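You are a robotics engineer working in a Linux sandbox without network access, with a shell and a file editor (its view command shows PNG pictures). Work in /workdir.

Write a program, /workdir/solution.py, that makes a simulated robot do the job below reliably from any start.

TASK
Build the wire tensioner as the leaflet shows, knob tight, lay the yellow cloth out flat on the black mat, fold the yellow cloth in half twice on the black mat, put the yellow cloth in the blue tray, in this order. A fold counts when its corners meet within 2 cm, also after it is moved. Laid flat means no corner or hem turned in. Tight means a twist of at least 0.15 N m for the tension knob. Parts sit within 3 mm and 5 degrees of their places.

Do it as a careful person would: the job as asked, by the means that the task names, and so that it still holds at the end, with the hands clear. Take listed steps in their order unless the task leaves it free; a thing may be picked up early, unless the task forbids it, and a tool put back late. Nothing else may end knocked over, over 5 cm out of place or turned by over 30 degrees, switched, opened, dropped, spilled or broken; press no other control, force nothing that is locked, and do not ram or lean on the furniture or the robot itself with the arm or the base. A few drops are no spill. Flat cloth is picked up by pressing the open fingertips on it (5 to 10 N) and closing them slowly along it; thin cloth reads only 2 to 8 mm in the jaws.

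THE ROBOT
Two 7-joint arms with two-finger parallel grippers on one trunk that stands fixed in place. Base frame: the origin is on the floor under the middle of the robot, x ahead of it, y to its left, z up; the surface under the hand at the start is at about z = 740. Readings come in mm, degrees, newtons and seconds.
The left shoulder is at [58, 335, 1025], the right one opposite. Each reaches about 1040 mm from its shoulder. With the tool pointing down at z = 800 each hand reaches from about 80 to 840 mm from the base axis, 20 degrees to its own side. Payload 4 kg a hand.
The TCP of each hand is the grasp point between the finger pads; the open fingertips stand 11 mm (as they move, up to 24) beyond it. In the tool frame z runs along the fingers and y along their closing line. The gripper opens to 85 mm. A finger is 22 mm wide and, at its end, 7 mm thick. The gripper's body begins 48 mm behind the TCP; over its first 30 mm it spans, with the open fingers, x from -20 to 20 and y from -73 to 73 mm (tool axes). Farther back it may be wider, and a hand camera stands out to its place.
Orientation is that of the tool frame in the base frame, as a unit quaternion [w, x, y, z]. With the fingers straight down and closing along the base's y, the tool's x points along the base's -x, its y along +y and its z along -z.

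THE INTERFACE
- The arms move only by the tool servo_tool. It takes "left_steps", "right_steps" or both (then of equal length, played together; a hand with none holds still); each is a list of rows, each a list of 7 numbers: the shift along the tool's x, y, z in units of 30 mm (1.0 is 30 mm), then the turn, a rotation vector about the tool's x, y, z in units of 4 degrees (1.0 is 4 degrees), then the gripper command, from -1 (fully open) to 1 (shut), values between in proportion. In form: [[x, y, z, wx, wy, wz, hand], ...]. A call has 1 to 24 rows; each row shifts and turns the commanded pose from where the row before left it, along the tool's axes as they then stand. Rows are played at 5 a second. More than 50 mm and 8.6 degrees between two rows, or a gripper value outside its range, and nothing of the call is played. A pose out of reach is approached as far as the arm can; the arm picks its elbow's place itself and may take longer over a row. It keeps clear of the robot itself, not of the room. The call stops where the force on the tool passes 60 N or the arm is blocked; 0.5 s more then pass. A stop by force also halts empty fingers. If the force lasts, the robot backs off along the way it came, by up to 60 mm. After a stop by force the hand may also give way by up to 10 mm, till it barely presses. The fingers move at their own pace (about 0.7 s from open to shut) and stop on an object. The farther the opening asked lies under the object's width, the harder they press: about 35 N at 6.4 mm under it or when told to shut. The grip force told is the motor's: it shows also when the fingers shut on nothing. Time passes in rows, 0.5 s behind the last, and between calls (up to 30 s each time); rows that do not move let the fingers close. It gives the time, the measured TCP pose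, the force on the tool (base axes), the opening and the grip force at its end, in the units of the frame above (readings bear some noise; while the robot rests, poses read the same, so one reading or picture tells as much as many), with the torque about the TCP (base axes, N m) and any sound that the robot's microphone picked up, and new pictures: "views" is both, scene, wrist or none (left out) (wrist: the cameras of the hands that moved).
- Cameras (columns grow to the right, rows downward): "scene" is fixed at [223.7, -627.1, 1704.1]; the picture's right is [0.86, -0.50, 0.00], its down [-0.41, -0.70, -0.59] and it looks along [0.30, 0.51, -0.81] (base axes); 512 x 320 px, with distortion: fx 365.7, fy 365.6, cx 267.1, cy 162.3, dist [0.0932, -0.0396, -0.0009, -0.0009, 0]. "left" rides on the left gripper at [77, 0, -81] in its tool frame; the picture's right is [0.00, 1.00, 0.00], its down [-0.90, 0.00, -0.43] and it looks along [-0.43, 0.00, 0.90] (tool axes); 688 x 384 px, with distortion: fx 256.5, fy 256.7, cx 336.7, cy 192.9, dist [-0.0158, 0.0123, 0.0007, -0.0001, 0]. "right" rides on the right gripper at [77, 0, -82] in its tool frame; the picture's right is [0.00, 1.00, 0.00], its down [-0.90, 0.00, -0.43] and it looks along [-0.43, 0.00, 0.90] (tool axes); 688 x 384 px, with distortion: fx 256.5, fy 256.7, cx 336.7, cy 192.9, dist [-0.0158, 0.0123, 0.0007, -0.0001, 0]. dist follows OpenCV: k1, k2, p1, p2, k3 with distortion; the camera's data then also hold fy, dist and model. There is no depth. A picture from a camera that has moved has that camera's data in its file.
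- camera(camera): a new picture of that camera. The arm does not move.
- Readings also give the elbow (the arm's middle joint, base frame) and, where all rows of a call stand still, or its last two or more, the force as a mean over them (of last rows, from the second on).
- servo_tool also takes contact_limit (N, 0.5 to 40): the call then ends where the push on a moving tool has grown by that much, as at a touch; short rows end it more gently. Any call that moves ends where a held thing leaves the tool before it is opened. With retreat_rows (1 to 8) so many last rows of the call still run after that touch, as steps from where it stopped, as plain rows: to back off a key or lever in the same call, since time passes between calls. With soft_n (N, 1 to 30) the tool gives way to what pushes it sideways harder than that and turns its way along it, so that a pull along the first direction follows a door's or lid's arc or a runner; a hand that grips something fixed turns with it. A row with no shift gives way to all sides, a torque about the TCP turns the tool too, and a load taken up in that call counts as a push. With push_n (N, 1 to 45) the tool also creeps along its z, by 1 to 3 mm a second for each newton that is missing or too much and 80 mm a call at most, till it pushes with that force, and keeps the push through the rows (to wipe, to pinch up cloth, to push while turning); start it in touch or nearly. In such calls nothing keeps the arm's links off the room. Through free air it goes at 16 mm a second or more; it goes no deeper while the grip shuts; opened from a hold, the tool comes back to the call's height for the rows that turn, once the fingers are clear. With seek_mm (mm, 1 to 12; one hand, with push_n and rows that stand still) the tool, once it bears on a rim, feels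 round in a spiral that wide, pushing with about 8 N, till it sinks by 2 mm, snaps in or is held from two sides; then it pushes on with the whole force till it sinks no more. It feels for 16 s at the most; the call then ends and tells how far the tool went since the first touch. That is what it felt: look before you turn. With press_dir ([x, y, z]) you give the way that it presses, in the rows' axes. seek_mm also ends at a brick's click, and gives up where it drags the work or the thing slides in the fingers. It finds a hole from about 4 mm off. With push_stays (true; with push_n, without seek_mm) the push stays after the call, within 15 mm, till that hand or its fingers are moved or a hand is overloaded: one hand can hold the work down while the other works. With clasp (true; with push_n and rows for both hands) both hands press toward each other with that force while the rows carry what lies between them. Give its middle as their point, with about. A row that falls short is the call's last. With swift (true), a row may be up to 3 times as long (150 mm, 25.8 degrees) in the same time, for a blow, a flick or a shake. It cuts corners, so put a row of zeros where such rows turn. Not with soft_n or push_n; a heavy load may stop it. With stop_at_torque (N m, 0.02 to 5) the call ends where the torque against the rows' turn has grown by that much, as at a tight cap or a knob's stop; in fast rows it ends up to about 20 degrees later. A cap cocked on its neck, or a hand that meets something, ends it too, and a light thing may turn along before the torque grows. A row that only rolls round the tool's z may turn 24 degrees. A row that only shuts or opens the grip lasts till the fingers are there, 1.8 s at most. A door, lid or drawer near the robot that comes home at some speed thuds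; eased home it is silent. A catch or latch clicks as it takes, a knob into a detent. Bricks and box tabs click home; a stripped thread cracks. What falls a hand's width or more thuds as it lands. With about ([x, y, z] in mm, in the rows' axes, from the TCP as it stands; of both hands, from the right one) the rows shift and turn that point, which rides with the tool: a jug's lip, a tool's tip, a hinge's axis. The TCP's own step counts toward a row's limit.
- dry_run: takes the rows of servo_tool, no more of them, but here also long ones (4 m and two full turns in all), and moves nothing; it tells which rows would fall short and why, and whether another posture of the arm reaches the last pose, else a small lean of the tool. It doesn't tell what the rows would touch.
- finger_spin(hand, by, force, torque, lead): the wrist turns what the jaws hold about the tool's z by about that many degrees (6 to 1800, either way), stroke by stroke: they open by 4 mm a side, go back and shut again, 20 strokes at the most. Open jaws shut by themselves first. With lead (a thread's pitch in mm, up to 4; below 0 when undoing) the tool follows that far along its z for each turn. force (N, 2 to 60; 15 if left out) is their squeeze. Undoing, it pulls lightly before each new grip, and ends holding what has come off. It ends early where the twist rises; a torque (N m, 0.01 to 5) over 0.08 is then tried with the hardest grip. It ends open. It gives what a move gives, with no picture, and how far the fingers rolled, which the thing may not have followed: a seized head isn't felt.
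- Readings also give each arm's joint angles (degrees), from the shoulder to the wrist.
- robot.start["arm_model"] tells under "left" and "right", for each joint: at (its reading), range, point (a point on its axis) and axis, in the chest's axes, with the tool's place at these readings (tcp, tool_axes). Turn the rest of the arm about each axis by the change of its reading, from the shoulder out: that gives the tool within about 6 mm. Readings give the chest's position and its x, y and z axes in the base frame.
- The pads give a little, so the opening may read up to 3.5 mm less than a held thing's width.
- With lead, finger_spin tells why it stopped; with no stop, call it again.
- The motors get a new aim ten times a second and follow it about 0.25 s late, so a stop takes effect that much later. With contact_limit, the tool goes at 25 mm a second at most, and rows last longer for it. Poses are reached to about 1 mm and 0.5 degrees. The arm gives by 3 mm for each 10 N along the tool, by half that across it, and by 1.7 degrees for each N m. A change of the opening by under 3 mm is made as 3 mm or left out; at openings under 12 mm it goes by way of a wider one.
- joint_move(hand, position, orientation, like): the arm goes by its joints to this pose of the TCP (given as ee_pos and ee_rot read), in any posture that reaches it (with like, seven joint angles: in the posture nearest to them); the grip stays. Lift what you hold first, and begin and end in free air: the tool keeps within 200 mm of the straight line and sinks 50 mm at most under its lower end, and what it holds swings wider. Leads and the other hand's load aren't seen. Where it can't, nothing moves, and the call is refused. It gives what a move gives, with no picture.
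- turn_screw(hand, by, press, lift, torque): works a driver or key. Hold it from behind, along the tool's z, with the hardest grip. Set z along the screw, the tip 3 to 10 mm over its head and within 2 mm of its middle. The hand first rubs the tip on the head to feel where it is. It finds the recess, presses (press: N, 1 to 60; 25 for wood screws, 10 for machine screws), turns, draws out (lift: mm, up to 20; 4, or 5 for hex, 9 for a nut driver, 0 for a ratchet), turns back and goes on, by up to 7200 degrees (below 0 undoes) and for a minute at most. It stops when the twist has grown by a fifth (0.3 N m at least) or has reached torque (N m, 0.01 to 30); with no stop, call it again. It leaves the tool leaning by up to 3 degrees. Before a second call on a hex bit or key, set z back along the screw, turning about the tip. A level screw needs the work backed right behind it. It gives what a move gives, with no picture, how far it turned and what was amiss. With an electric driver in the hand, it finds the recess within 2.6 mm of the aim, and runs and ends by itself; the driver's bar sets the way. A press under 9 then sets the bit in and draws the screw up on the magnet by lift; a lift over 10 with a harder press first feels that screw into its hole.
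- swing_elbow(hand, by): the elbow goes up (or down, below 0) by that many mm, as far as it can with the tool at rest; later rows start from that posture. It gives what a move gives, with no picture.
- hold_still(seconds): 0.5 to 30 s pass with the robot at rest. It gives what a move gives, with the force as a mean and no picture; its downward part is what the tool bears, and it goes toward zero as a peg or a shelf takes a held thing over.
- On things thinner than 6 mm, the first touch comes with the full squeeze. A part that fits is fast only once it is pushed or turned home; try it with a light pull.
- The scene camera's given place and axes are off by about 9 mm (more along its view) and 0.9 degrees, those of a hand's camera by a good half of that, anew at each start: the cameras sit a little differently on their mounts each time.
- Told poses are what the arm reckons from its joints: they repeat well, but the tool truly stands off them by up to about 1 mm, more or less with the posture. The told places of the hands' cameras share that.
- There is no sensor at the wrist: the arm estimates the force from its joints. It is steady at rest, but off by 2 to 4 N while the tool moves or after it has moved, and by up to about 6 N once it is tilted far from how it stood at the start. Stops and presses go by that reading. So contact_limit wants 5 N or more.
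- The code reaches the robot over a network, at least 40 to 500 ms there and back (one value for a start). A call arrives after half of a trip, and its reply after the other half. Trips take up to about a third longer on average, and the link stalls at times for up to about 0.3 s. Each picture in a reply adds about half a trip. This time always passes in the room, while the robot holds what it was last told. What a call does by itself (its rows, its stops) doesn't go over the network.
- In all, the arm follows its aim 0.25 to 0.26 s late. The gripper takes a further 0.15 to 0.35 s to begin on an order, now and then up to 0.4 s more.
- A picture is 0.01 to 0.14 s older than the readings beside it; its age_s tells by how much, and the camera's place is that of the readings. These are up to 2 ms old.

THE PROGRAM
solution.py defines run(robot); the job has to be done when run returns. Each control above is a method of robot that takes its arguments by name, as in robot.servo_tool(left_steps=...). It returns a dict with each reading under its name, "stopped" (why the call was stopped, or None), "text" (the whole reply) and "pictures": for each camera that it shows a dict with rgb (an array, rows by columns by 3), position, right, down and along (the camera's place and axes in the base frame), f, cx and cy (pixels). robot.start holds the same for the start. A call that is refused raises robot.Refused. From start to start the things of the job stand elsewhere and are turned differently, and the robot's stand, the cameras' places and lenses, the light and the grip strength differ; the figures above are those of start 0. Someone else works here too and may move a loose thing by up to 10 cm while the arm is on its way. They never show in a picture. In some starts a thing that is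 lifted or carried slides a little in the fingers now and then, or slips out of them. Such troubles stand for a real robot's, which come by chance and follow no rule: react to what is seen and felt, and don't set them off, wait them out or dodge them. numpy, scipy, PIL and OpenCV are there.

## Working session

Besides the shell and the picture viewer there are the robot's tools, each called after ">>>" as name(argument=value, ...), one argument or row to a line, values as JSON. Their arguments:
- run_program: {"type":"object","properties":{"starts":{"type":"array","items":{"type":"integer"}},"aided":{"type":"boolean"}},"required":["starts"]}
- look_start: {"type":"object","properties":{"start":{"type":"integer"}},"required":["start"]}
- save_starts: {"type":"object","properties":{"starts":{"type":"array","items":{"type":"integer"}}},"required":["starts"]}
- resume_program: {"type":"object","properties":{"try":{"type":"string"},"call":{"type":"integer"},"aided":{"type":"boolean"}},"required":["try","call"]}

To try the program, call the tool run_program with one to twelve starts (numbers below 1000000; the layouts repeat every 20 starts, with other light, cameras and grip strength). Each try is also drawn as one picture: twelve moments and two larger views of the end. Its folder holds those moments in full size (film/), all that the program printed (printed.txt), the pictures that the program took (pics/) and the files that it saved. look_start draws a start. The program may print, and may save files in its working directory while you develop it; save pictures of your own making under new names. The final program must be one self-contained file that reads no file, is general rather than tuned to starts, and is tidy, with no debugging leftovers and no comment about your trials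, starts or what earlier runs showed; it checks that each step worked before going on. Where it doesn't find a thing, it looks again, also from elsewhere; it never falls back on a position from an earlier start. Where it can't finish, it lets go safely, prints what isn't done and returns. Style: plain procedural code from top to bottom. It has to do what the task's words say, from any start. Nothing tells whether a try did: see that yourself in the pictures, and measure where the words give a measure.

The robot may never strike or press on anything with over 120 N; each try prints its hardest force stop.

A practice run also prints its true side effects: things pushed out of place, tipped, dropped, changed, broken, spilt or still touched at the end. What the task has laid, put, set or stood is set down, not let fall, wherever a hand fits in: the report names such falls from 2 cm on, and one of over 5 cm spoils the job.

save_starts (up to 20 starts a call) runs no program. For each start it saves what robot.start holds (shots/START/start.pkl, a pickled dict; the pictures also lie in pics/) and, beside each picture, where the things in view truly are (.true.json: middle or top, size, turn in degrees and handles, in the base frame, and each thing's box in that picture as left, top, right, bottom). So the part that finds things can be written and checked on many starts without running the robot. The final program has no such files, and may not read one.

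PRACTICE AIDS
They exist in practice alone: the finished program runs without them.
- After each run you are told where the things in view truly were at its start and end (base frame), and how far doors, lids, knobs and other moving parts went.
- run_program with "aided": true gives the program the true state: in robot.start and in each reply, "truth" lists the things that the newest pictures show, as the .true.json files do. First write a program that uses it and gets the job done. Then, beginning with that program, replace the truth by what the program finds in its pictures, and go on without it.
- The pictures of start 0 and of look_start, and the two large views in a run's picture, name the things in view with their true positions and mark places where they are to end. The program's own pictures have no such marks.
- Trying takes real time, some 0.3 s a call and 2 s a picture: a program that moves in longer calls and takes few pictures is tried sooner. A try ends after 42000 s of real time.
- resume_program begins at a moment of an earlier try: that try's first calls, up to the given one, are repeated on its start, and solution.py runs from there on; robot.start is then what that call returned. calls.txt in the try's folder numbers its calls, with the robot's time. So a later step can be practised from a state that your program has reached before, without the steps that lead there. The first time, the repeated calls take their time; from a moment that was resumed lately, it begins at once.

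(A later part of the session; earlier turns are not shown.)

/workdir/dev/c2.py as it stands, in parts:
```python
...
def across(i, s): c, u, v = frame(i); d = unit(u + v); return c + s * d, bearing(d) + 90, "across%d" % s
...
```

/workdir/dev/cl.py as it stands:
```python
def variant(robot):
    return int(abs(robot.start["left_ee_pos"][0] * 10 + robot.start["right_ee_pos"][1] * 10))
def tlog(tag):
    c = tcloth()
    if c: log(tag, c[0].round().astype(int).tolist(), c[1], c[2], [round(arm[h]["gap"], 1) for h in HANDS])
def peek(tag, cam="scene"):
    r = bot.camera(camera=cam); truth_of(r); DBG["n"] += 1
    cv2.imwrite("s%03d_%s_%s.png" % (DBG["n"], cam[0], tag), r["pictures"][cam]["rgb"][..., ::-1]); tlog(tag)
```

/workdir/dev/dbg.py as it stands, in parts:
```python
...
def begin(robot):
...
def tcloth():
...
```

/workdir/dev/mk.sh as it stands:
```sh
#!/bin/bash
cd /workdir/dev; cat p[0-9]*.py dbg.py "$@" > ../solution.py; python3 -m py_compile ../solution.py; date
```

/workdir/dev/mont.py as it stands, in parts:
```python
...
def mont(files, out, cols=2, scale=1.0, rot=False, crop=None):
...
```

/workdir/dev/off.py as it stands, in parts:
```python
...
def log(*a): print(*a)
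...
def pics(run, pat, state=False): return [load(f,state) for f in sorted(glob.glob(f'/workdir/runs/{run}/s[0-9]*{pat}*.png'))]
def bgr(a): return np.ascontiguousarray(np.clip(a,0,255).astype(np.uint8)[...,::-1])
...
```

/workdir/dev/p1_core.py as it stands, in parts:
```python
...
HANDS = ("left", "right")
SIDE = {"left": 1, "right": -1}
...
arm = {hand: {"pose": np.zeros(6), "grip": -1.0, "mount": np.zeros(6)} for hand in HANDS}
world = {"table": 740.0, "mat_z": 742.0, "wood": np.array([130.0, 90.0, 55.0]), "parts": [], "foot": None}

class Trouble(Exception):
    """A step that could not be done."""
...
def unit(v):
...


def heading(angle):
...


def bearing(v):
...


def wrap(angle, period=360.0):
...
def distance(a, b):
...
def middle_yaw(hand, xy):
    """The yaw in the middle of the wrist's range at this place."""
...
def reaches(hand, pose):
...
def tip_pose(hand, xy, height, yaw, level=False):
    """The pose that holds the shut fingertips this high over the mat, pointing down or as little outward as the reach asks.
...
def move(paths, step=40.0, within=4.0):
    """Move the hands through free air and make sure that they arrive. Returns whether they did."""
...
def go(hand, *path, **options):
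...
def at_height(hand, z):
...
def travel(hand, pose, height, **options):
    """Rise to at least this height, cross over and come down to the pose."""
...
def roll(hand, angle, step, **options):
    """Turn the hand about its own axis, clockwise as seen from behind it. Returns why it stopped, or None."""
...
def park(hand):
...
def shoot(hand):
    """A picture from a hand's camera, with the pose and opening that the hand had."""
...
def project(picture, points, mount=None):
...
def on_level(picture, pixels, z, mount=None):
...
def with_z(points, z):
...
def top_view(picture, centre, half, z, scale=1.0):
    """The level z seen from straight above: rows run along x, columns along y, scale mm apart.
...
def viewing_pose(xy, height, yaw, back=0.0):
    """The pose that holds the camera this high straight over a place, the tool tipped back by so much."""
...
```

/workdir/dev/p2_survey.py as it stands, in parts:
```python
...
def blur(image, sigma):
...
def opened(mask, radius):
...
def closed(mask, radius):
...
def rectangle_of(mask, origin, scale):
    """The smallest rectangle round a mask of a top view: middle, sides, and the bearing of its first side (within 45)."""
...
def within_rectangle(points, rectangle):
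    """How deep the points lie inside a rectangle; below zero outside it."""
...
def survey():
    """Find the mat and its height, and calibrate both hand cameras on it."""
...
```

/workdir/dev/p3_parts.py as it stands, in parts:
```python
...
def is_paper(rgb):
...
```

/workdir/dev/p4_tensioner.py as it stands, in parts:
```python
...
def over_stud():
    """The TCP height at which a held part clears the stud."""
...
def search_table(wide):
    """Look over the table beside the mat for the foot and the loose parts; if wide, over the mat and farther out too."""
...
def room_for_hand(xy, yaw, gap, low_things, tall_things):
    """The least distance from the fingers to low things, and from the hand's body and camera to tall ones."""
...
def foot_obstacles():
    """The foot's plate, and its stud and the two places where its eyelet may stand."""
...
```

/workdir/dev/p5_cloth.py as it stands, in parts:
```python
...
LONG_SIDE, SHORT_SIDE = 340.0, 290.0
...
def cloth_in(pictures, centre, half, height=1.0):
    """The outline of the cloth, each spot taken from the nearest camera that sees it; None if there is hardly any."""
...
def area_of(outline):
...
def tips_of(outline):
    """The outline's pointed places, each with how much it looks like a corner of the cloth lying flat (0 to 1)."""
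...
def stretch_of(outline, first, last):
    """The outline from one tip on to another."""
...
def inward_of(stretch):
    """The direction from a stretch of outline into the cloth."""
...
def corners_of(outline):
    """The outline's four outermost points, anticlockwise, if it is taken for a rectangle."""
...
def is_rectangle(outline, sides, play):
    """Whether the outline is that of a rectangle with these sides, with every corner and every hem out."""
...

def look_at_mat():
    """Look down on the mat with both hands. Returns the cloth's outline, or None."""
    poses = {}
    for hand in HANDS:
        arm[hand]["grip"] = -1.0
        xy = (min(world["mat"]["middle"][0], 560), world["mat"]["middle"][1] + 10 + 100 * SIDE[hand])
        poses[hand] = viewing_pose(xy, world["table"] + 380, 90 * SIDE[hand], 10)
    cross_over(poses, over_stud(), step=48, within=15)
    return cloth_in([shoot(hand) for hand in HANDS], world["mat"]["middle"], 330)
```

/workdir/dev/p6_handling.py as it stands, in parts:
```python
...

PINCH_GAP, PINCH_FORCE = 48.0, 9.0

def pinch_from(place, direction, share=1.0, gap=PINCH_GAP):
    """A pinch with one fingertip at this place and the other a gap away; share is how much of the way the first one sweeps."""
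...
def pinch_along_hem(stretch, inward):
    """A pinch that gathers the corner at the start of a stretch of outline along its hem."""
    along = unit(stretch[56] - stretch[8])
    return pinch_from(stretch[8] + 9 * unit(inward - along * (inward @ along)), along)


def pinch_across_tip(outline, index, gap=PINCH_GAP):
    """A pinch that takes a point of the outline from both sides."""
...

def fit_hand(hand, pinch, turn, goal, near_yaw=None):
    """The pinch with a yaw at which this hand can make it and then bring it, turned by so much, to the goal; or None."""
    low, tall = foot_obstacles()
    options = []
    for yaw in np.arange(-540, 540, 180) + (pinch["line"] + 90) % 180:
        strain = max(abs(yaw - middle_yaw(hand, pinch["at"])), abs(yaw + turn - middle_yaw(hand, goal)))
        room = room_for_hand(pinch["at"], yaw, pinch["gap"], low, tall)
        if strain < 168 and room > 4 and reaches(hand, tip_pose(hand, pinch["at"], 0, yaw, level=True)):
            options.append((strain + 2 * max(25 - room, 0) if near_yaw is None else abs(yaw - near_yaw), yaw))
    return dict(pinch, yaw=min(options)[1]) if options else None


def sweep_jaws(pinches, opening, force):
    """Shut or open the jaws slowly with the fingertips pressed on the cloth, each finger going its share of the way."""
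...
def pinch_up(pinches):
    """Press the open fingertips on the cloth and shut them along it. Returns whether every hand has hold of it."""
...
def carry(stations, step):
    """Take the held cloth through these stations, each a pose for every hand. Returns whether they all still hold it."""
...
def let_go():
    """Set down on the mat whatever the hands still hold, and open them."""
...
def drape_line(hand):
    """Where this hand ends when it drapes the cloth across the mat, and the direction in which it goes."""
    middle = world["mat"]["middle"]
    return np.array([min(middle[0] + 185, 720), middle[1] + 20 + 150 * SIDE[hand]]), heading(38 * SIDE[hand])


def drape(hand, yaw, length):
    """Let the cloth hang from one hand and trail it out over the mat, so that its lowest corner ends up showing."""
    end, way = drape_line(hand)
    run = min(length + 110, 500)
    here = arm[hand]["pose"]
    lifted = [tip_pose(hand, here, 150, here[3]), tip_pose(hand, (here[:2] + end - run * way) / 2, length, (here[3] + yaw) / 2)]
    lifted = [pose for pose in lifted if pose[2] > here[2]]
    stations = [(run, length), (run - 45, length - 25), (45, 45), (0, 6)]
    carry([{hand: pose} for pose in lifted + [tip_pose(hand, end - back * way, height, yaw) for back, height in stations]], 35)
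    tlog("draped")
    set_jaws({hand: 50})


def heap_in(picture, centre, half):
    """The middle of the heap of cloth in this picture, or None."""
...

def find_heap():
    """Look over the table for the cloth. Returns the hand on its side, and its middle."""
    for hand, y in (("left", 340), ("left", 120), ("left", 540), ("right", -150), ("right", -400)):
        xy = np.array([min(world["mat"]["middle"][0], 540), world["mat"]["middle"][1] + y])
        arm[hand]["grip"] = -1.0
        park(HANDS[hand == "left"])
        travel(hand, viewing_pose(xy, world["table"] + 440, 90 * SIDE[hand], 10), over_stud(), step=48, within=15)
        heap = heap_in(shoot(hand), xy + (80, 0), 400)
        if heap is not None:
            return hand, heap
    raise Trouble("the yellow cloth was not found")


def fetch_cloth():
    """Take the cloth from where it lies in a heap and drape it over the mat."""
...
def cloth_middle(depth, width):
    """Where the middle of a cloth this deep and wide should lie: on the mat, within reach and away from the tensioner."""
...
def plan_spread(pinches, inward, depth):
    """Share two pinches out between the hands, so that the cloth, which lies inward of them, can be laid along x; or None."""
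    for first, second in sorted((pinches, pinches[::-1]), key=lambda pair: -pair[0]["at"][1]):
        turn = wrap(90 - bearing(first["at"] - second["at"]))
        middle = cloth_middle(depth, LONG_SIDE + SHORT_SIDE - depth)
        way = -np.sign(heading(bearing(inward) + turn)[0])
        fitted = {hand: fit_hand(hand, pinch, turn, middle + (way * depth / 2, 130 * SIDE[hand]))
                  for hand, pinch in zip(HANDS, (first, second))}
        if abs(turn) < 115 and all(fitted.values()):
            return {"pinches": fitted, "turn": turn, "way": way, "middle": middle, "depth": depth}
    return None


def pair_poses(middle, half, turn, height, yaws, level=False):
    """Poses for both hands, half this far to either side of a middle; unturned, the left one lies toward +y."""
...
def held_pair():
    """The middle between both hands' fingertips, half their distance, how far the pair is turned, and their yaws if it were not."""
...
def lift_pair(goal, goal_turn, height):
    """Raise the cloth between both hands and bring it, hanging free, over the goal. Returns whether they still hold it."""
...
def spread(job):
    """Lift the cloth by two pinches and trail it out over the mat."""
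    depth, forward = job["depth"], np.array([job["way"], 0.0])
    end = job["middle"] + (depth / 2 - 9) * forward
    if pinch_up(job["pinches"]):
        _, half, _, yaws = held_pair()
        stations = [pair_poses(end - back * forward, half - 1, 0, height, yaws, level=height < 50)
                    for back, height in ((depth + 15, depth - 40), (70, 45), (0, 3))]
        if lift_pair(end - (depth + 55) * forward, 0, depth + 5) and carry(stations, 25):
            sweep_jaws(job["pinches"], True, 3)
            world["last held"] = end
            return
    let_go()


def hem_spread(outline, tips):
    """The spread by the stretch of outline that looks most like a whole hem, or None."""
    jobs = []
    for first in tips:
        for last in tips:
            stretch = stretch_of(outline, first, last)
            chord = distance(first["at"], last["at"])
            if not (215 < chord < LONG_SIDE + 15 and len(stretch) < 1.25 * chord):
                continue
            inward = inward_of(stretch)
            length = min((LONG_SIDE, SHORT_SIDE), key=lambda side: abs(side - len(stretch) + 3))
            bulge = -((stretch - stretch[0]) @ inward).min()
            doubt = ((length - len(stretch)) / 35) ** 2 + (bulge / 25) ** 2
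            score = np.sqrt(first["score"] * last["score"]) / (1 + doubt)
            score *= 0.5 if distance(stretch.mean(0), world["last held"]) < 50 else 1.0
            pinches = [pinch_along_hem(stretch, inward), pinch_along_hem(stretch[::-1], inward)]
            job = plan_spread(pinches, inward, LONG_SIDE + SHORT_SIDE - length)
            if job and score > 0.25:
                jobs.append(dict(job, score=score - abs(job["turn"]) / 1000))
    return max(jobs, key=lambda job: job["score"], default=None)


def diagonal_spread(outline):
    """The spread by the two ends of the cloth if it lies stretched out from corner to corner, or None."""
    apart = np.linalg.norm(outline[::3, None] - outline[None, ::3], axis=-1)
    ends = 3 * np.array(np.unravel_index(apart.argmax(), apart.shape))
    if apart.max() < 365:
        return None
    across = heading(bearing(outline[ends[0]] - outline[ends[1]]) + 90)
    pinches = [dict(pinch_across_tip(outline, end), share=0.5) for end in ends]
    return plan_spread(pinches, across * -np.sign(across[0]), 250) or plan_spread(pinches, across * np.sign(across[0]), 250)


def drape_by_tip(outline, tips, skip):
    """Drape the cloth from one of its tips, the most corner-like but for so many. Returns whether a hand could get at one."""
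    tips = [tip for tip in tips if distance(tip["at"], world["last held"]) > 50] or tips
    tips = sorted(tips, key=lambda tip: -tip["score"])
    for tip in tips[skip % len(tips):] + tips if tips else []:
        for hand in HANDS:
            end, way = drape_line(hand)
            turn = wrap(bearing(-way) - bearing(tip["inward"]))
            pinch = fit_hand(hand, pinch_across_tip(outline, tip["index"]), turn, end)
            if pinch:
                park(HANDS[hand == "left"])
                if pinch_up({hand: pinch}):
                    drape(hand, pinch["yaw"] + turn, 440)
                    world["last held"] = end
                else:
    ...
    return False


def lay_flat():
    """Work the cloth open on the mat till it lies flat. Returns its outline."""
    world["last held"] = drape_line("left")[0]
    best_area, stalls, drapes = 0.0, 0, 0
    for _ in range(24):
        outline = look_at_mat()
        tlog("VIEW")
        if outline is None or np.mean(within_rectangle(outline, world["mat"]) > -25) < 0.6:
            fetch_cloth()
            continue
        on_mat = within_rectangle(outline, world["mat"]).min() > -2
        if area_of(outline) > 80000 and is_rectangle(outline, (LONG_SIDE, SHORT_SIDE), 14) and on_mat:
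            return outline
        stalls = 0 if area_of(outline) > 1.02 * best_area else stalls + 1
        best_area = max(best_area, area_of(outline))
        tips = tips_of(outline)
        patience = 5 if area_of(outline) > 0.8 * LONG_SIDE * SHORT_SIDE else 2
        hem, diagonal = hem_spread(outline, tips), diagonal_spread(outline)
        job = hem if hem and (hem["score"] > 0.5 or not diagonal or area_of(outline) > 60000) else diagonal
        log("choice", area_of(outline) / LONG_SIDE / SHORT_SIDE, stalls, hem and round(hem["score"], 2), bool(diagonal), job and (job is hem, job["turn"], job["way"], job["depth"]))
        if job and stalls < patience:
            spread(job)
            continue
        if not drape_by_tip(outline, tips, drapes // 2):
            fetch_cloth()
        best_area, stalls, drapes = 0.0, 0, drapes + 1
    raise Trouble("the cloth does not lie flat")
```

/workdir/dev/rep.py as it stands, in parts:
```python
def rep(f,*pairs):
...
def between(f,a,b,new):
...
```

View /workdir/tmp/m.png

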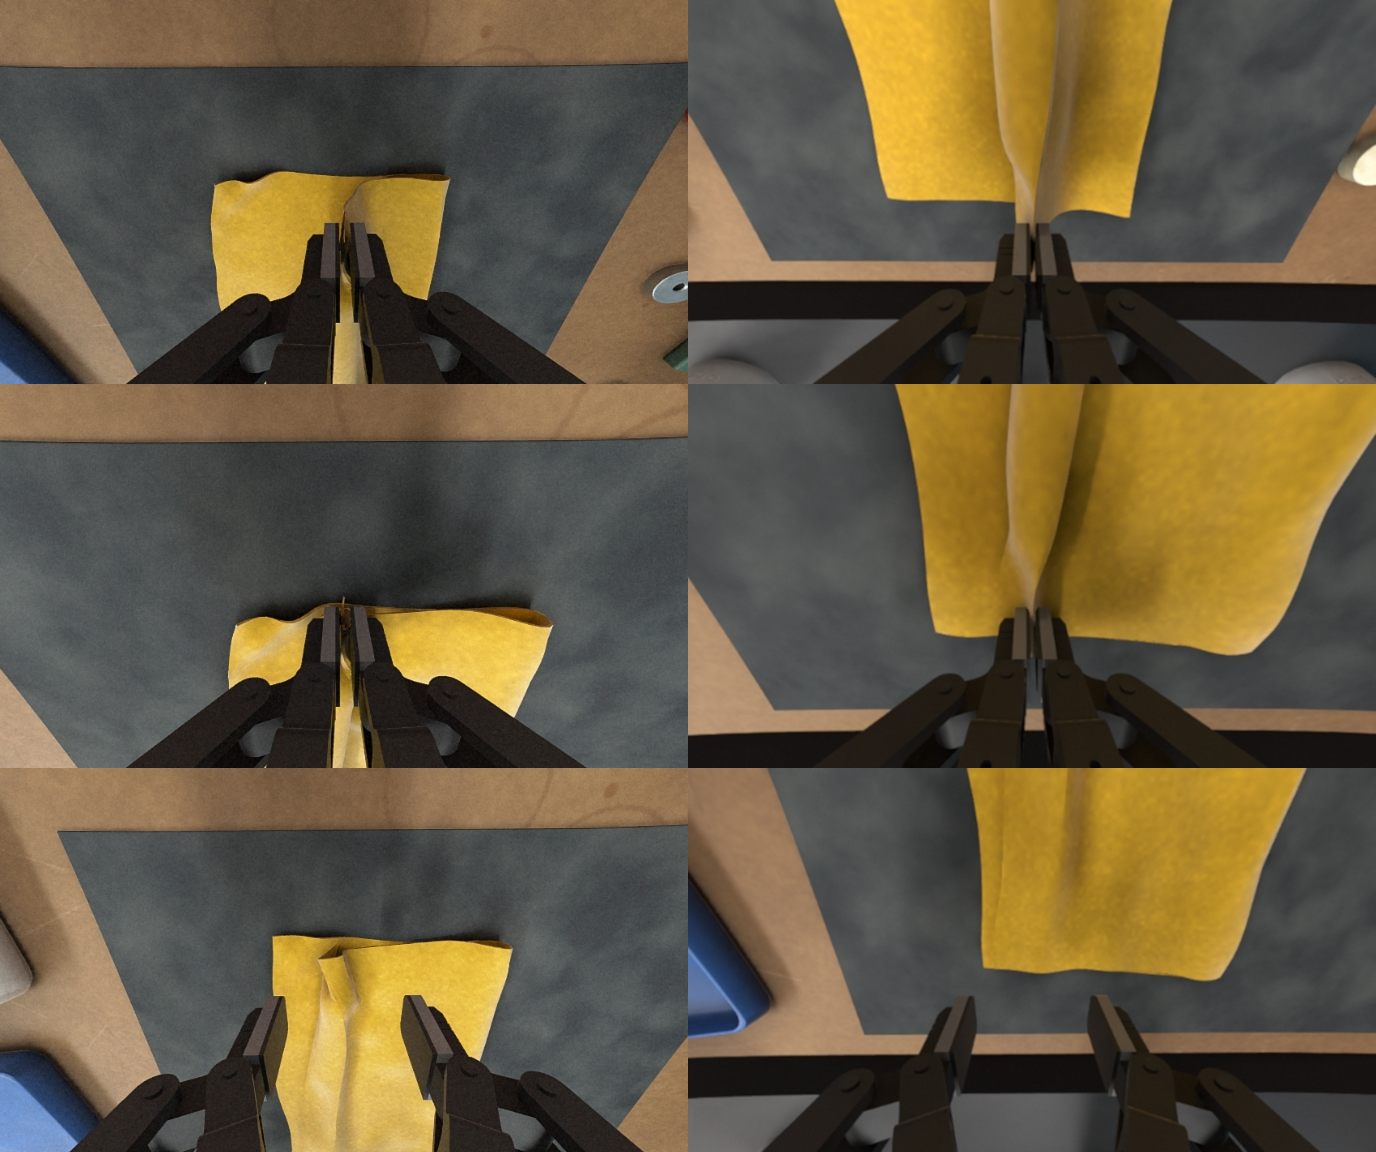

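```bash
cd /workdir/dev; cat rep.py
python3 - <<'EOF'
exec(open('rep.py').read())
f='p6_handling.py'
rep(f,'''    along = unit(stretch[56] - stretch[8])
    return pinch_from(stretch[8] + 9 * unit(inward - along * (inward @ along)), along)
''','''    along = unit(stretch[PINCH_INSET + 48] - stretch[PINCH_INSET])
    return pinch_from(stretch[PINCH_INSET] + 9 * unit(inward - along * (inward @ along)), along)
''')
rep(f,'PINCH_GAP, PINCH_FORCE = 48.0, 9.0','PINCH_GAP, PINCH_INSET, PINCH_FORCE = 48.0, 12, 9.0')
rep(f,'''    low, tall = foot_obstacles()
    options = []
    for yaw in np.arange(-540, 540, 180) + (pinch["line"] + 90) % 180:
        strain = max(abs(yaw - middle_yaw(hand, pinch["at"])), abs(yaw + turn - middle_yaw(hand, goal)))
        room = room_for_hand(pinch["at"], yaw, pinch["gap"], low, tall)
        if strain < 168 and room > 4 and reaches(hand, tip_pose(hand, pinch["at"], 0, yaw, level=True)):
            options.append((strain + 2 * max(25 - room, 0) if near_yaw is None else abs(yaw - near_yaw), yaw))
''','''    low, tall = foot_obstacles()
    low.append((world["rims"], 8))
    tall.append((world["leaflet"], -35))
    options = []
    for yaw in np.arange(-540, 540, 180) + (pinch["line"] + 90) % 180:
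        strain = max(abs(yaw - middle_yaw(hand, pinch["at"])), abs(yaw + turn - middle_yaw(hand, goal)))
        room = room_for_hand(pinch["at"], yaw, pinch["gap"], low, tall)
        if strain < 168 and room > 4 and reaches(hand, tip_pose(hand, pinch["at"], 0, yaw, level=True)):
            options.append((strain + 2 * max(25 - room, 0), yaw))
''')
rep(f,'def fit_hand(hand, pinch, turn, goal, near_yaw=None):','def fit_hand(hand, pinch, turn, goal):')
rep(f,'np.array([min(middle[0] + 185, 720), middle[1] + 20 + 150 * SIDE[hand]])','np.array([min(middle[0] + 150, 700), middle[1] + 10 + 130 * SIDE[hand]])')
rep(f,'''        heap = heap_in(shoot(hand), xy + (80, 0), 400)
''','''        picture = shoot(hand)
        note_rims(picture)
        heap = heap_in(picture, xy + (80, 0), 400)
''')
rep(f,'''def find_heap():''','''def note_rims(picture):
    """Add the pale or blue things that stand beside the mat to those that the fingers keep off."""
    rgb, valid, origin = top_view(picture, world["mat"]["middle"] + (120, 220), 320, world["table"] + 35, 4.0)
    points = origin + 4.0 * np.argwhere(opened(valid & is_paper(rgb), 1))
    world["rims"] = np.vstack([world["rims"], points[within_rectangle(points, world["mat"]) < -5]])


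def find_heap():''')
rep(f,'''        middle = cloth_middle(depth, LONG_SIDE + SHORT_SIDE - depth)
''','''        middle = cloth_middle(depth, LONG_SIDE + SHORT_SIDE - depth) if depth >= SHORT_SIDE else cloth_middle(360, 400)
''')
rep(f,'''            sweep_jaws(job["pinches"], True, 3)
            world["last held"] = end
            return
''','''            sweep_jaws(job["pinches"], True, 3)
            world["last held"] = [arm[hand]["pose"][:2] for hand in HANDS]
            return
''')
rep(f,'''        if lift_pair(end - (depth + 55) * forward, 0, depth + 5) and carry(stations, 25):
''','''        if lift_pair(end - (depth + 55) * forward, 0, depth + 15) and not peek("hang") and carry(stations, 25):
''')
between(f,'def hem_spread(','def diagonal_spread(','''def just_held(tip):
    return any(distance(tip["at"], place) < 75 for place in world["last held"])


def hem_spread(outline, tips):
    """The spread by the stretch of outline that looks most like a whole hem, or None."""
    jobs = []
    for first in tips:
        for last in tips:
            stretch = stretch_of(outline, first, last)
            chord = distance(first["at"], last["at"])
            if not (215 < chord < LONG_SIDE + 15 and len(stretch) < 1.25 * chord):
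                continue
            inward = inward_of(stretch)
            length = min((LONG_SIDE, SHORT_SIDE), key=lambda side: abs(side - len(stretch) + 3))
            bulge = -((stretch - stretch[0]) @ inward).min()
            score = 1 / (1 + ((length - len(stretch)) / 35) ** 2 + (bulge / 25) ** 2)
            pinches = []
            for tip, hem in ((first, stretch), (last, stretch[::-1])):
                score *= np.sqrt(tip["score"]) * (0.65 if just_held(tip) else 1.0)
                narrow = distance(*outline.take([tip["index"] - 60, tip["index"] + 60], 0, mode="wrap")) < 62
                pinches.append(pinch_across_tip(outline, tip["index"]) if narrow else pinch_along_hem(hem, inward))
            job = plan_spread(pinches, inward, LONG_SIDE + SHORT_SIDE - length)
            if job:
                jobs.append(dict(job, score=score * (1 - abs(job["turn"]) / 1000)))
    return max(jobs, key=lambda job: job["score"], default=None)


''')
rep(f,'''    pinches = [dict(pinch_across_tip(outline, end), share=0.5) for end in ends]
    return plan_spread(pinches, across * -np.sign(across[0]), 250) or plan_spread(pinches, across * np.sign(across[0]), 250)
''','''    pinches = [pinch_across_tip(outline, end) for end in ends]
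    return plan_spread(pinches, across * -np.sign(across[0]), 240) or plan_spread(pinches, across * np.sign(across[0]), 240)
''')
rep(f,'''    tips = [tip for tip in tips if distance(tip["at"], world["last held"]) > 50] or tips
''','''    tips = [tip for tip in tips if not just_held(tip)] or tips
''')
rep(f,'''                    world["last held"] = end
                else:''','''                else:''')
rep(f,'''    tlog("draped")
''','''    world["last held"] = [end]
''')
s=open(f).read(); s=s[:s.index('def lay_flat():')]+'''def lay_flat():
    """Work the cloth open on the mat till it lies flat. Returns its outline.

    Draped from a corner it shows the opposite one; spread by both it is a triangle; spread by a hem it opens."""
    best_share, stalls, drapes, triangle = 0.0, 0, 0, False
    for _ in range(ROUNDS):
        outline = look_at_mat()
        tlog("VIEW")
        if outline is None or np.mean(within_rectangle(outline, world["mat"]) > -25) < 0.6:
            fetch_cloth()
            continue
        share = area_of(outline) / LONG_SIDE / SHORT_SIDE
        if share > 0.9 and is_rectangle(outline, (LONG_SIDE, SHORT_SIDE), 16) and on_mat(outline):
            return outline
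        stalls = 0 if share > best_share + 0.02 else stalls + 1
        best_share = max(best_share, share)
        tips = tips_of(outline)
        hem = hem_spread(outline, tips)
        diagonal = None if triangle or share > 0.6 else diagonal_spread(outline)
        least = 0.03 if triangle or share > 0.6 else 0.6 if diagonal else 0.4
        job = hem if hem and hem["score"] > least else diagonal
        log("choice", round(share, 2), stalls, hem and round(hem["score"], 2), bool(diagonal), job and (job is hem, job["turn"], job["way"], job["depth"]))
        if job and stalls < (8 if share > 0.8 else 3):
            spread(job)
            triangle = job is diagonal
            continue
        if not drape_by_tip(outline, tips, drapes // 3):
            fetch_cloth()
        best_share, stalls, drapes, triangle = 0.0, 0, drapes + 1, False
    raise Trouble("the cloth does not lie flat")
'''
open(f,'w').write(s)
rep('p5_cloth.py','''def look_at_mat():''','''def on_mat(outline):
    return within_rectangle(outline, world["mat"]).min() > -2


def look_at_mat():''')
rep('p1_core.py','''"parts": [], "foot": None}''','''"parts": [], "foot": None,
         "rims": np.zeros((0, 2)), "last held": []}''')
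EOF
cat > p7_fold.py <<'EOF'


# ---------------------------------------------------------------- folding the cloth

SIDE_INSET = 10.0


def edge_pinches(outline, out, yaws, width):
    """Pinches at both ends of the edge of about this width that needs the least turn to face out. Returns them, or None."""
    corners = corners_of(outline)
    lengths = np.linalg.norm(np.roll(corners, -1, 0) - corners, axis=1)
    start = min((0, 1), key=lambda k: abs(lengths[k] + lengths[k + 2] - 2 * width))
    for k in (start, start + 2):
        ends = corners[k], corners[(k + 1) % 4]
        along = unit(ends[1] - ends[0])
        inward = heading(bearing(along) + 90)
        turn = wrap(bearing(out) - bearing(-inward))
        if -135 <= turn < 45:
            return {hand: dict(pinch_from(end + SIDE_INSET * SIDE[hand] * along + FOLD_INSET * inward, inward), yaw=yaws[hand] - turn)
                    for hand, end in zip(HANDS, ends)}
    return None


def lower_corner(hand, near, outward):
    """Where this hand's camera sees the corner of the layer on the mat, or None if that corner is not out."""
    outline = cloth_in([shoot(hand)], near, 95)
    if outline is None:
        return None
    corner = outline[np.argmax(outline @ outward)]
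    tips = [tip for tip in tips_of(outline) if distance(tip["at"], corner) < 10]
    log("lower corner", hand, corner, near, [(tip["angle"], tip["blunt"]) for tip in tips])
    return corner


def fold(pinches, length, end, out):
    """Hang the cloth from two pinches, lay its lower half on the mat and the held half back over it, so that both end here."""
    if not pinch_up(pinches):
        return let_go()
    _, half, _, yaws = held_pair()
    turn, taken = wrap(bearing(out) - 180), PINCH_GAP + FOLD_INSET
    hanging, upper = length - taken, length / 2 - taken
    stations = [(0, hanging - 10), (-length / 2 - 5, upper + 10)]
    stations += [(-length / 2 + a * upper, b * upper) for a, b in ((0.35, 0.9), (0.65, 0.6))]
    if not (lift_pair(end + 35 * out, turn, hanging + 30) and not peek("hang")
            and carry([pair_poses(end + s * out, half - 1, turn, height, yaws) for s, height in stations], 15)):
        return let_go()
    side = heading(turn + 90)
    corners = [lower_corner(hand, end + (half + SIDE_INSET) * SIDE[hand] * side, out + SIDE[hand] * side) for hand in HANDS]
    tlog("mid")
    if any(corner is None for corner in corners):
        return let_go()
    turn = wrap(bearing(corners[0] - corners[1]) - 90)
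    middle = np.mean(corners, axis=0) + taken * heading(turn)
    if not carry([pair_poses(middle, half - 0.5, turn, height, yaws, level=True) for height in (28, 5)], 10):
        return let_go()
    for hand in HANDS: shoot(hand, "end")
    sweep_jaws(pinches, True, 3)
    move({hand: [at_height(hand, world["mat_z"] + 75)] for hand in HANDS})
    for hand in HANDS: shoot(hand, "rel")
    tlog("rel")


def fold_twice(outline):
    """Fold the flat cloth in half, its long sides first, and in half again. Returns its outline, or None if a fold is amiss."""
    mat = world["mat"]["middle"]
    strip = np.array([np.clip(490, mat[0] - 45, mat[0] + 45), mat[1] / 2])
    folds = ((LONG_SIDE, SHORT_SIDE, heading(90), strip + (0, LONG_SIDE / 4), 180),
             (SHORT_SIDE, LONG_SIDE / 2, heading(180), strip - (SHORT_SIDE / 3, 0), 270))
    for length, width, out, end, yaw in folds:
        pinches = edge_pinches(outline, out, {hand: yaw * SIDE[hand] for hand in HANDS}, width)
        if pinches is None:
            return None
        fold(pinches, length, end, out)
        outline = look_at_mat()
        tlog("FOLDED"); log("apart", apart())
        if outline is None or not is_rectangle(outline, (length / 2, width), 16) and not FORCE:
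            return None
    return outline


# ---------------------------------------------------------------- putting the cloth in the tray

TRAY_SIDES, TRAY_RIM, TRAY_FLOOR = np.array([220.0, 240.0]), 25.0, 4.0


def tray_in(picture, centre, half):
    """The blue tray's rim in this picture, or None."""
    rgb, valid, origin = top_view(picture, centre, half, world["table"] + TRAY_RIM, 2.0)
    red, green, blue = np.moveaxis(np.log(blur(rgb, 0.8) + 4), -1, 0)
    labels, count = ndimage.label(closed(opened(valid & (blue - red > 0.55) & (blue - green > 0.25), 1), 3))
    for label in range(1, count + 1):
        tray = rectangle_of(labels == label, origin, 2.0)
        if np.abs(np.sort(tray["sides"]) - TRAY_SIDES).max() < 25:
            return tray
    return None


def find_tray():
    """Look over the table for the blue tray, and then at it from straight above. Returns it and that picture."""
    arm["left"]["grip"] = -1.0
    for spot in ((-60, 380), (60, 480), (-140, 500), (60, 280), (0, 600)):
        xy = world["mat"]["middle"] + spot
        for _ in range(3):
            travel("left", viewing_pose(xy, world["table"] + 400, 90, 20), over_stud(), step=48, within=15)
            picture = shoot("left")
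            tray = tray_in(picture, xy, 360)
            log("tray", tray)
            if tray is None:
                break
            if distance(tray["middle"], xy) < 50:
                return tray, picture
            xy = tray["middle"]
    raise Trouble("the blue tray was not found")


def put_in_tray(outline):
    park("right")
    tray, _ = find_tray()
    corners = corners_of(outline)
    k = np.argmax([(corners[k] + corners[(k + 1) % 4])[0] for k in range(4)])
    a, b = corners[k], corners[(k + 1) % 4]
    along = unit(b - a); inward = heading(bearing(along) + 90)
    way = heading(tray["yaw"]); depth = SHORT_SIDE / 2
    if CARRY == 0:
        pinch = pinch_from((a + b) / 2 - 24 * along + 9 * inward, along, 0.5); taken = 9
    elif CARRY == 1:
        pinch = pinch_from((a + b) / 2 - 6 * inward, inward, 1.0); taken = 42
    else:
        pinch = pinch_from((a + b) / 2 + 9 * inward, inward, 1.0); taken = 57
    turn = wrap(bearing(way) - bearing(-inward))
    end = tray["middle"] + (depth / 2 - taken) * way
    pinch = fit_hand("left", pinch, turn, end)
    if not pinch_up({"left": pinch}):
        return let_go()
    here, yaw, hanging = arm["left"]["pose"][:2], pinch["yaw"] + turn, depth - taken
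    start = end - (hanging - 10) * way
    stations = [(here + 0.3 * hanging * inward, 0.7 * hanging), (here + 0.6 * hanging * inward, hanging + 70)]
    carry([{"left": tip_pose("left", xy, height, pinch["yaw"])} for xy, height in stations], 15)
    peek("lifted")
    stations = [(start, hanging + 70), (start - 10 * way, hanging + 25), (end - 0.35 * hanging * way, 0.5 * hanging), (end, 22), (end, 8)]
    carry([{"left": tip_pose("left", xy, height, yaw)} for xy, height in stations], 15)
    peek("down")
    sweep_jaws({"left": pinch}, True, 3)
    go("left", at_height("left", world["mat_z"] + 90)); shoot("left", "rel")
    find_tray(); tlog("TRAY"); log("apart", apart())
EOF
cat >> cl.py <<'EOF'
def apart():
    c = tcloth()[0]; d = lambda i, j: round(float(np.linalg.norm(c[i] - c[j])))
    return {"03": d(0, 3), "12": d(1, 2), "01": d(0, 1), "max": max(d(i, j) for i in range(4) for j in range(i))}
ROUNDS, FOLD_INSET, FORCE, CARRY = 14, 12, True, 0
EOF
cat > c9.py <<'EOF'
def run(robot):
    global FOLD_INSET, CARRY
    begin(robot); survey(); search_table(False); park("right")
    v = variant(robot); FOLD_INSET = (11, 16)[v % 2]; CARRY = (v // 2) % 3; log("variant", FOLD_INSET, CARRY)
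    try:
        fetch_cloth(); outline = lay_flat(); log("FLAT")
        outline = fold_twice(outline)
        put_in_tray(outline)
    except Trouble as e: log("TROUBLE", e)
    park("left")
EOF
./mk.sh cl.py c9.py
python3 - <<'EOF'
exec(open('/workdir/dev/off.py').read())
ims=[]
for s in (0,1,2,3,4,6,7,8):
    p=pics(f'024_start{s}','find_heap',True)[0]; world['rims']=np.zeros((0,2)); note_rims(p)
    t=tray_in(p,world['mat']['middle']+(-60,380),360); print(s,t,[ (x['centre'],x['yaw']) for x in p['truth'].get('blue tray',[])],len(world['rims']))
    im=bgr(p['rgb'])
    for q in project(p,with_z(world['rims'][::3],775)): cv2.circle(im,(int(q[0]),int(q[1])),1,(0,0,255),-1)
    ims.append(im)
mont(ims,'/workdir/tmp/m.png',3)
EOF
```

```text
def rep(f,*pairs):
    s=open(f).read()
    for a,b in zip(pairs[::2],pairs[1::2]):
        assert s.count(a)==1,(f,a,s.count(a))
        s=s.replace(a,b)
    open(f,'w').write(s)
def between(f,a,b,new):
    s=open(f).read(); i=s.index(a); j=s.index(b,i) if b else len(s)
    open(f,'w').write(s[:i]+new+s[j:])
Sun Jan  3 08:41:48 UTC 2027
0 {'middle': array([470.62, 470.07]), 'sides': array([238.69, 217.64]), 'yaw': 1.0416266918182373} [([470.0, 471.0, 752.0], -89.0)] 2451
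1 {'middle': array([378.55, 415.01]), 'sides': array([238.53, 218.27]), 'yaw': 0.7538483738899231} [([377.0, 417.0, 752.0], -89.0)] 2820
2 {'middle': array([474.12, 445.81]), 'sides': array([237.43, 216.93]), 'yaw': 5.710592269897461} [([473.0, 447.0, 752.0], -84.0)] 2798
3 {'middle': array([524.24, 397.07]), 'sides': array([238.53, 218.69]), 'yaw': -0.895172119140625} [([522.0, 398.0, 752.0], -91.0)] 2591
4 {'middle': array([352.08, 456.32]), 'sides': array([238.88, 218.32]), 'yaw': -0.8069305419921875} [([351.0, 457.0, 752.0], -91.0)] 2640
6 {'middle': array([475.65, 462.22]), 'sides': array([240.08, 220.6 ]), 'yaw': -5.3558197021484375} [([474.0, 465.0, 752.0], -96.0)] 3190
7 {'middle': array([503.19, 408.78]), 'sides': array([238., 218.]), 'yaw': 0.0} [([502.0, 408.0, 752.0], -91.0)] 2539
8 {'middle': array([370.12, 402.85]), 'sides': array([237.98, 217.74]), 'yaw': -1.3971786499023438} [([369.0, 403.0, 752.0], -91.0)] 1965
```

View /workdir/tmp/m.png

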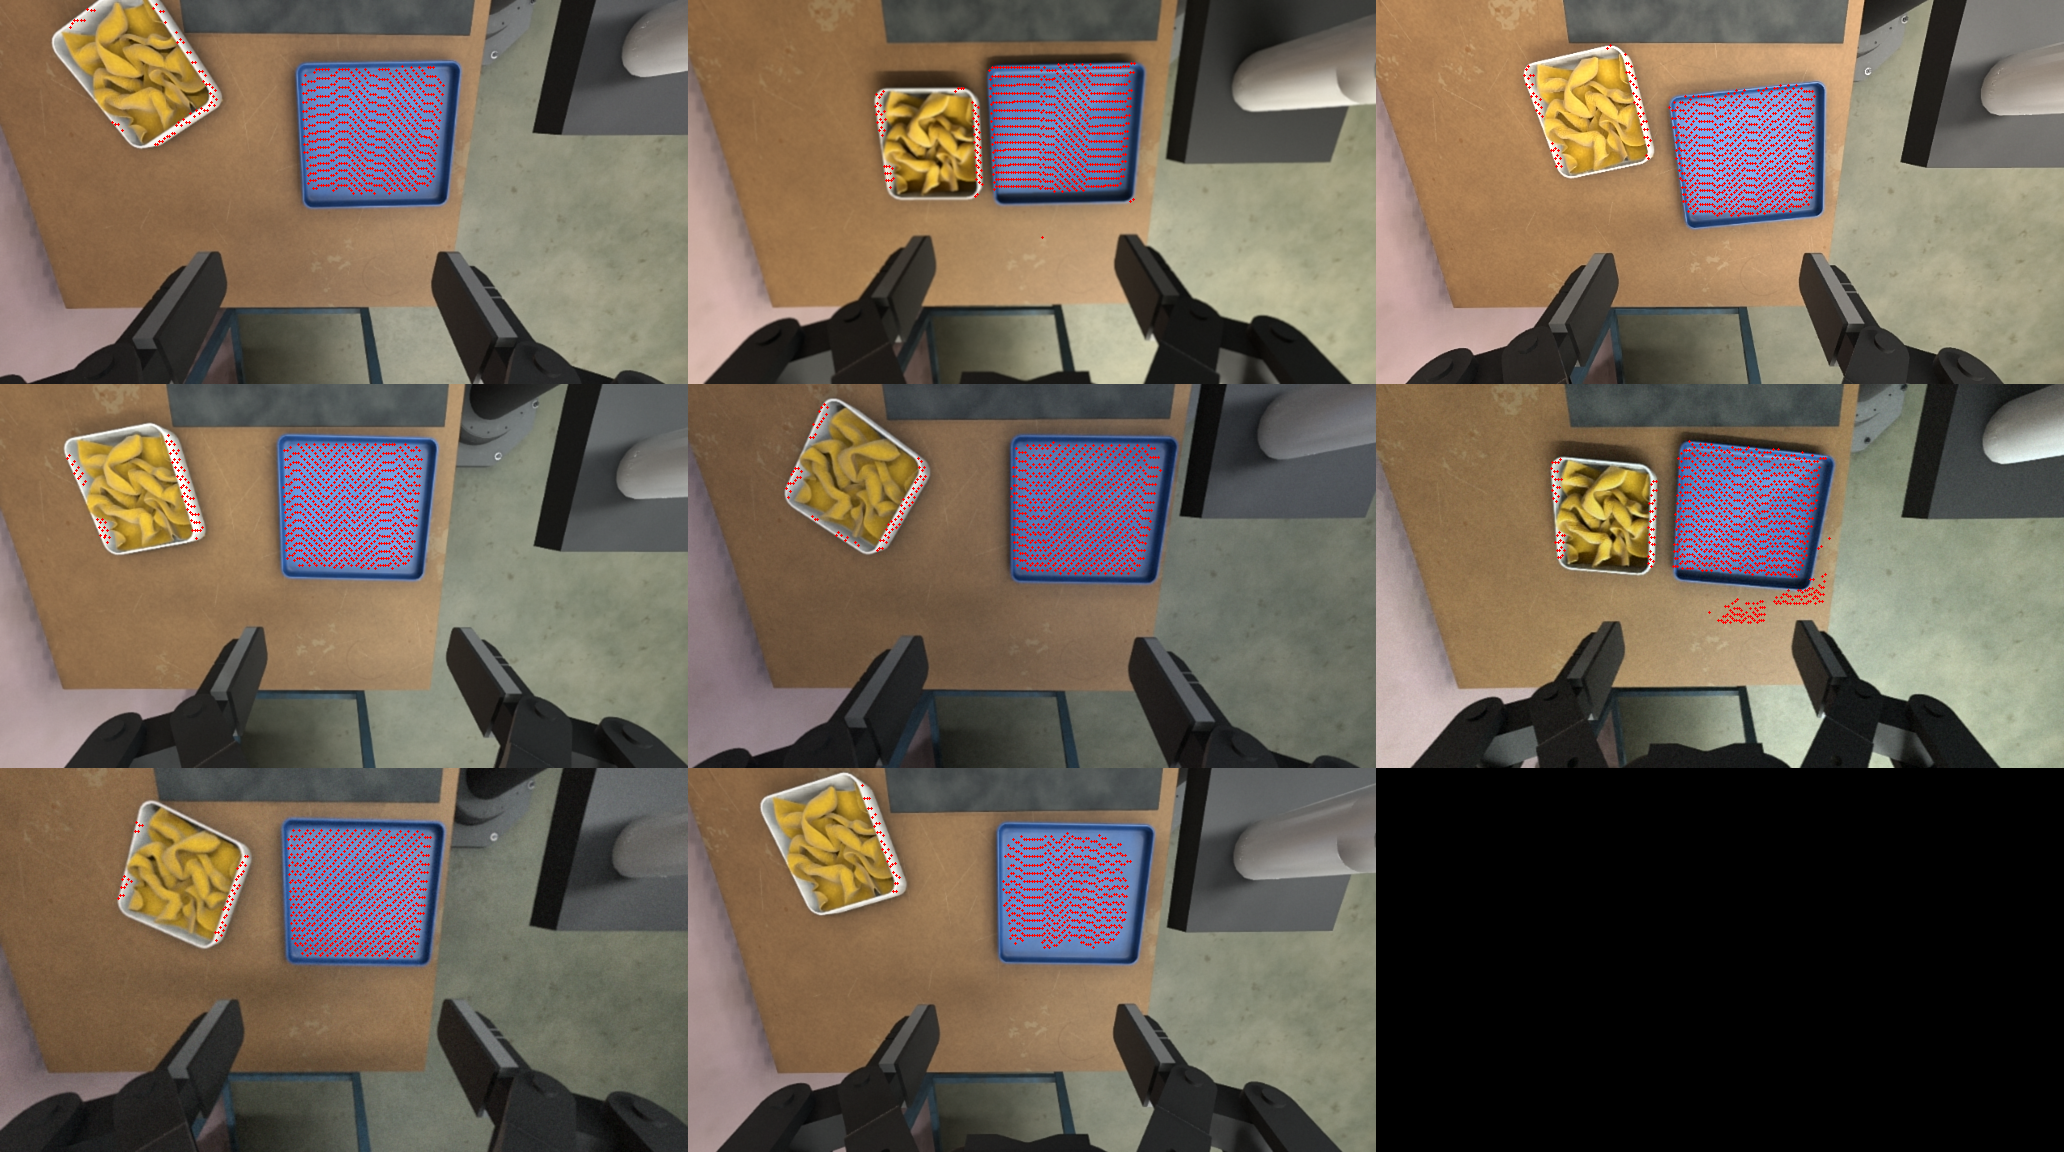

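```bash
cd /workdir/dev; python3 - <<'EOF'
exec(open('rep.py').read())
rep('p6_handling.py','''    rgb, valid, origin = top_view(picture, world["mat"]["middle"] + (120, 220), 320, world["table"] + 35, 4.0)
    points = origin + 4.0 * np.argwhere(opened(valid & is_paper(rgb), 1))
    world["rims"] = np.vstack([world["rims"], points[within_rectangle(points, world["mat"]) < -5]])
''','''    rgb, valid, origin = top_view(picture, world["mat"]["middle"] + (120, 220), 320, world["table"] + 35, 3.0)
    points = origin + 3.0 * np.argwhere(valid & (rgb[..., 2] > 0.75 * rgb[..., 0] + 10))
    on_table = on_level(picture, project(picture, with_z(points, world["table"] + 35)), world["table"])
    world["rims"] = np.vstack([world["rims"], points[within_rectangle(on_table, world["mat"]) < -8]])
''')
EOF
./mk.sh cl.py c9.py
python3 - <<'EOF'
exec(open('/workdir/dev/off.py').read())
ims=[]
for s in (0,1,2,3,4,6,7,8):
    p=pics(f'024_start{s}','find_heap',True)[0]; world['rims']=np.zeros((0,2)); note_rims(p)
    print(len(world['rims']), within_rectangle(world['rims'],world['mat']).max())
    im=bgr(p['rgb'])
    for q in project(p,with_z(world['rims'][::3],775)): cv2.circle(im,(int(q[0]),int(q[1])),1,(0,0,255),-1)
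    ims.append(im[:260,20:520])
mont(ims,'/workdir/tmp/m.png',4)
EOF
```

```text
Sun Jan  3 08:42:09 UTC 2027
6462 1.0
6216 -38.000030517578125
6252 -17.0
6625 -6.0
6438 -8.0
6393 -27.0
6339 -10.598714480983233
6560 -1.000030517578125
```

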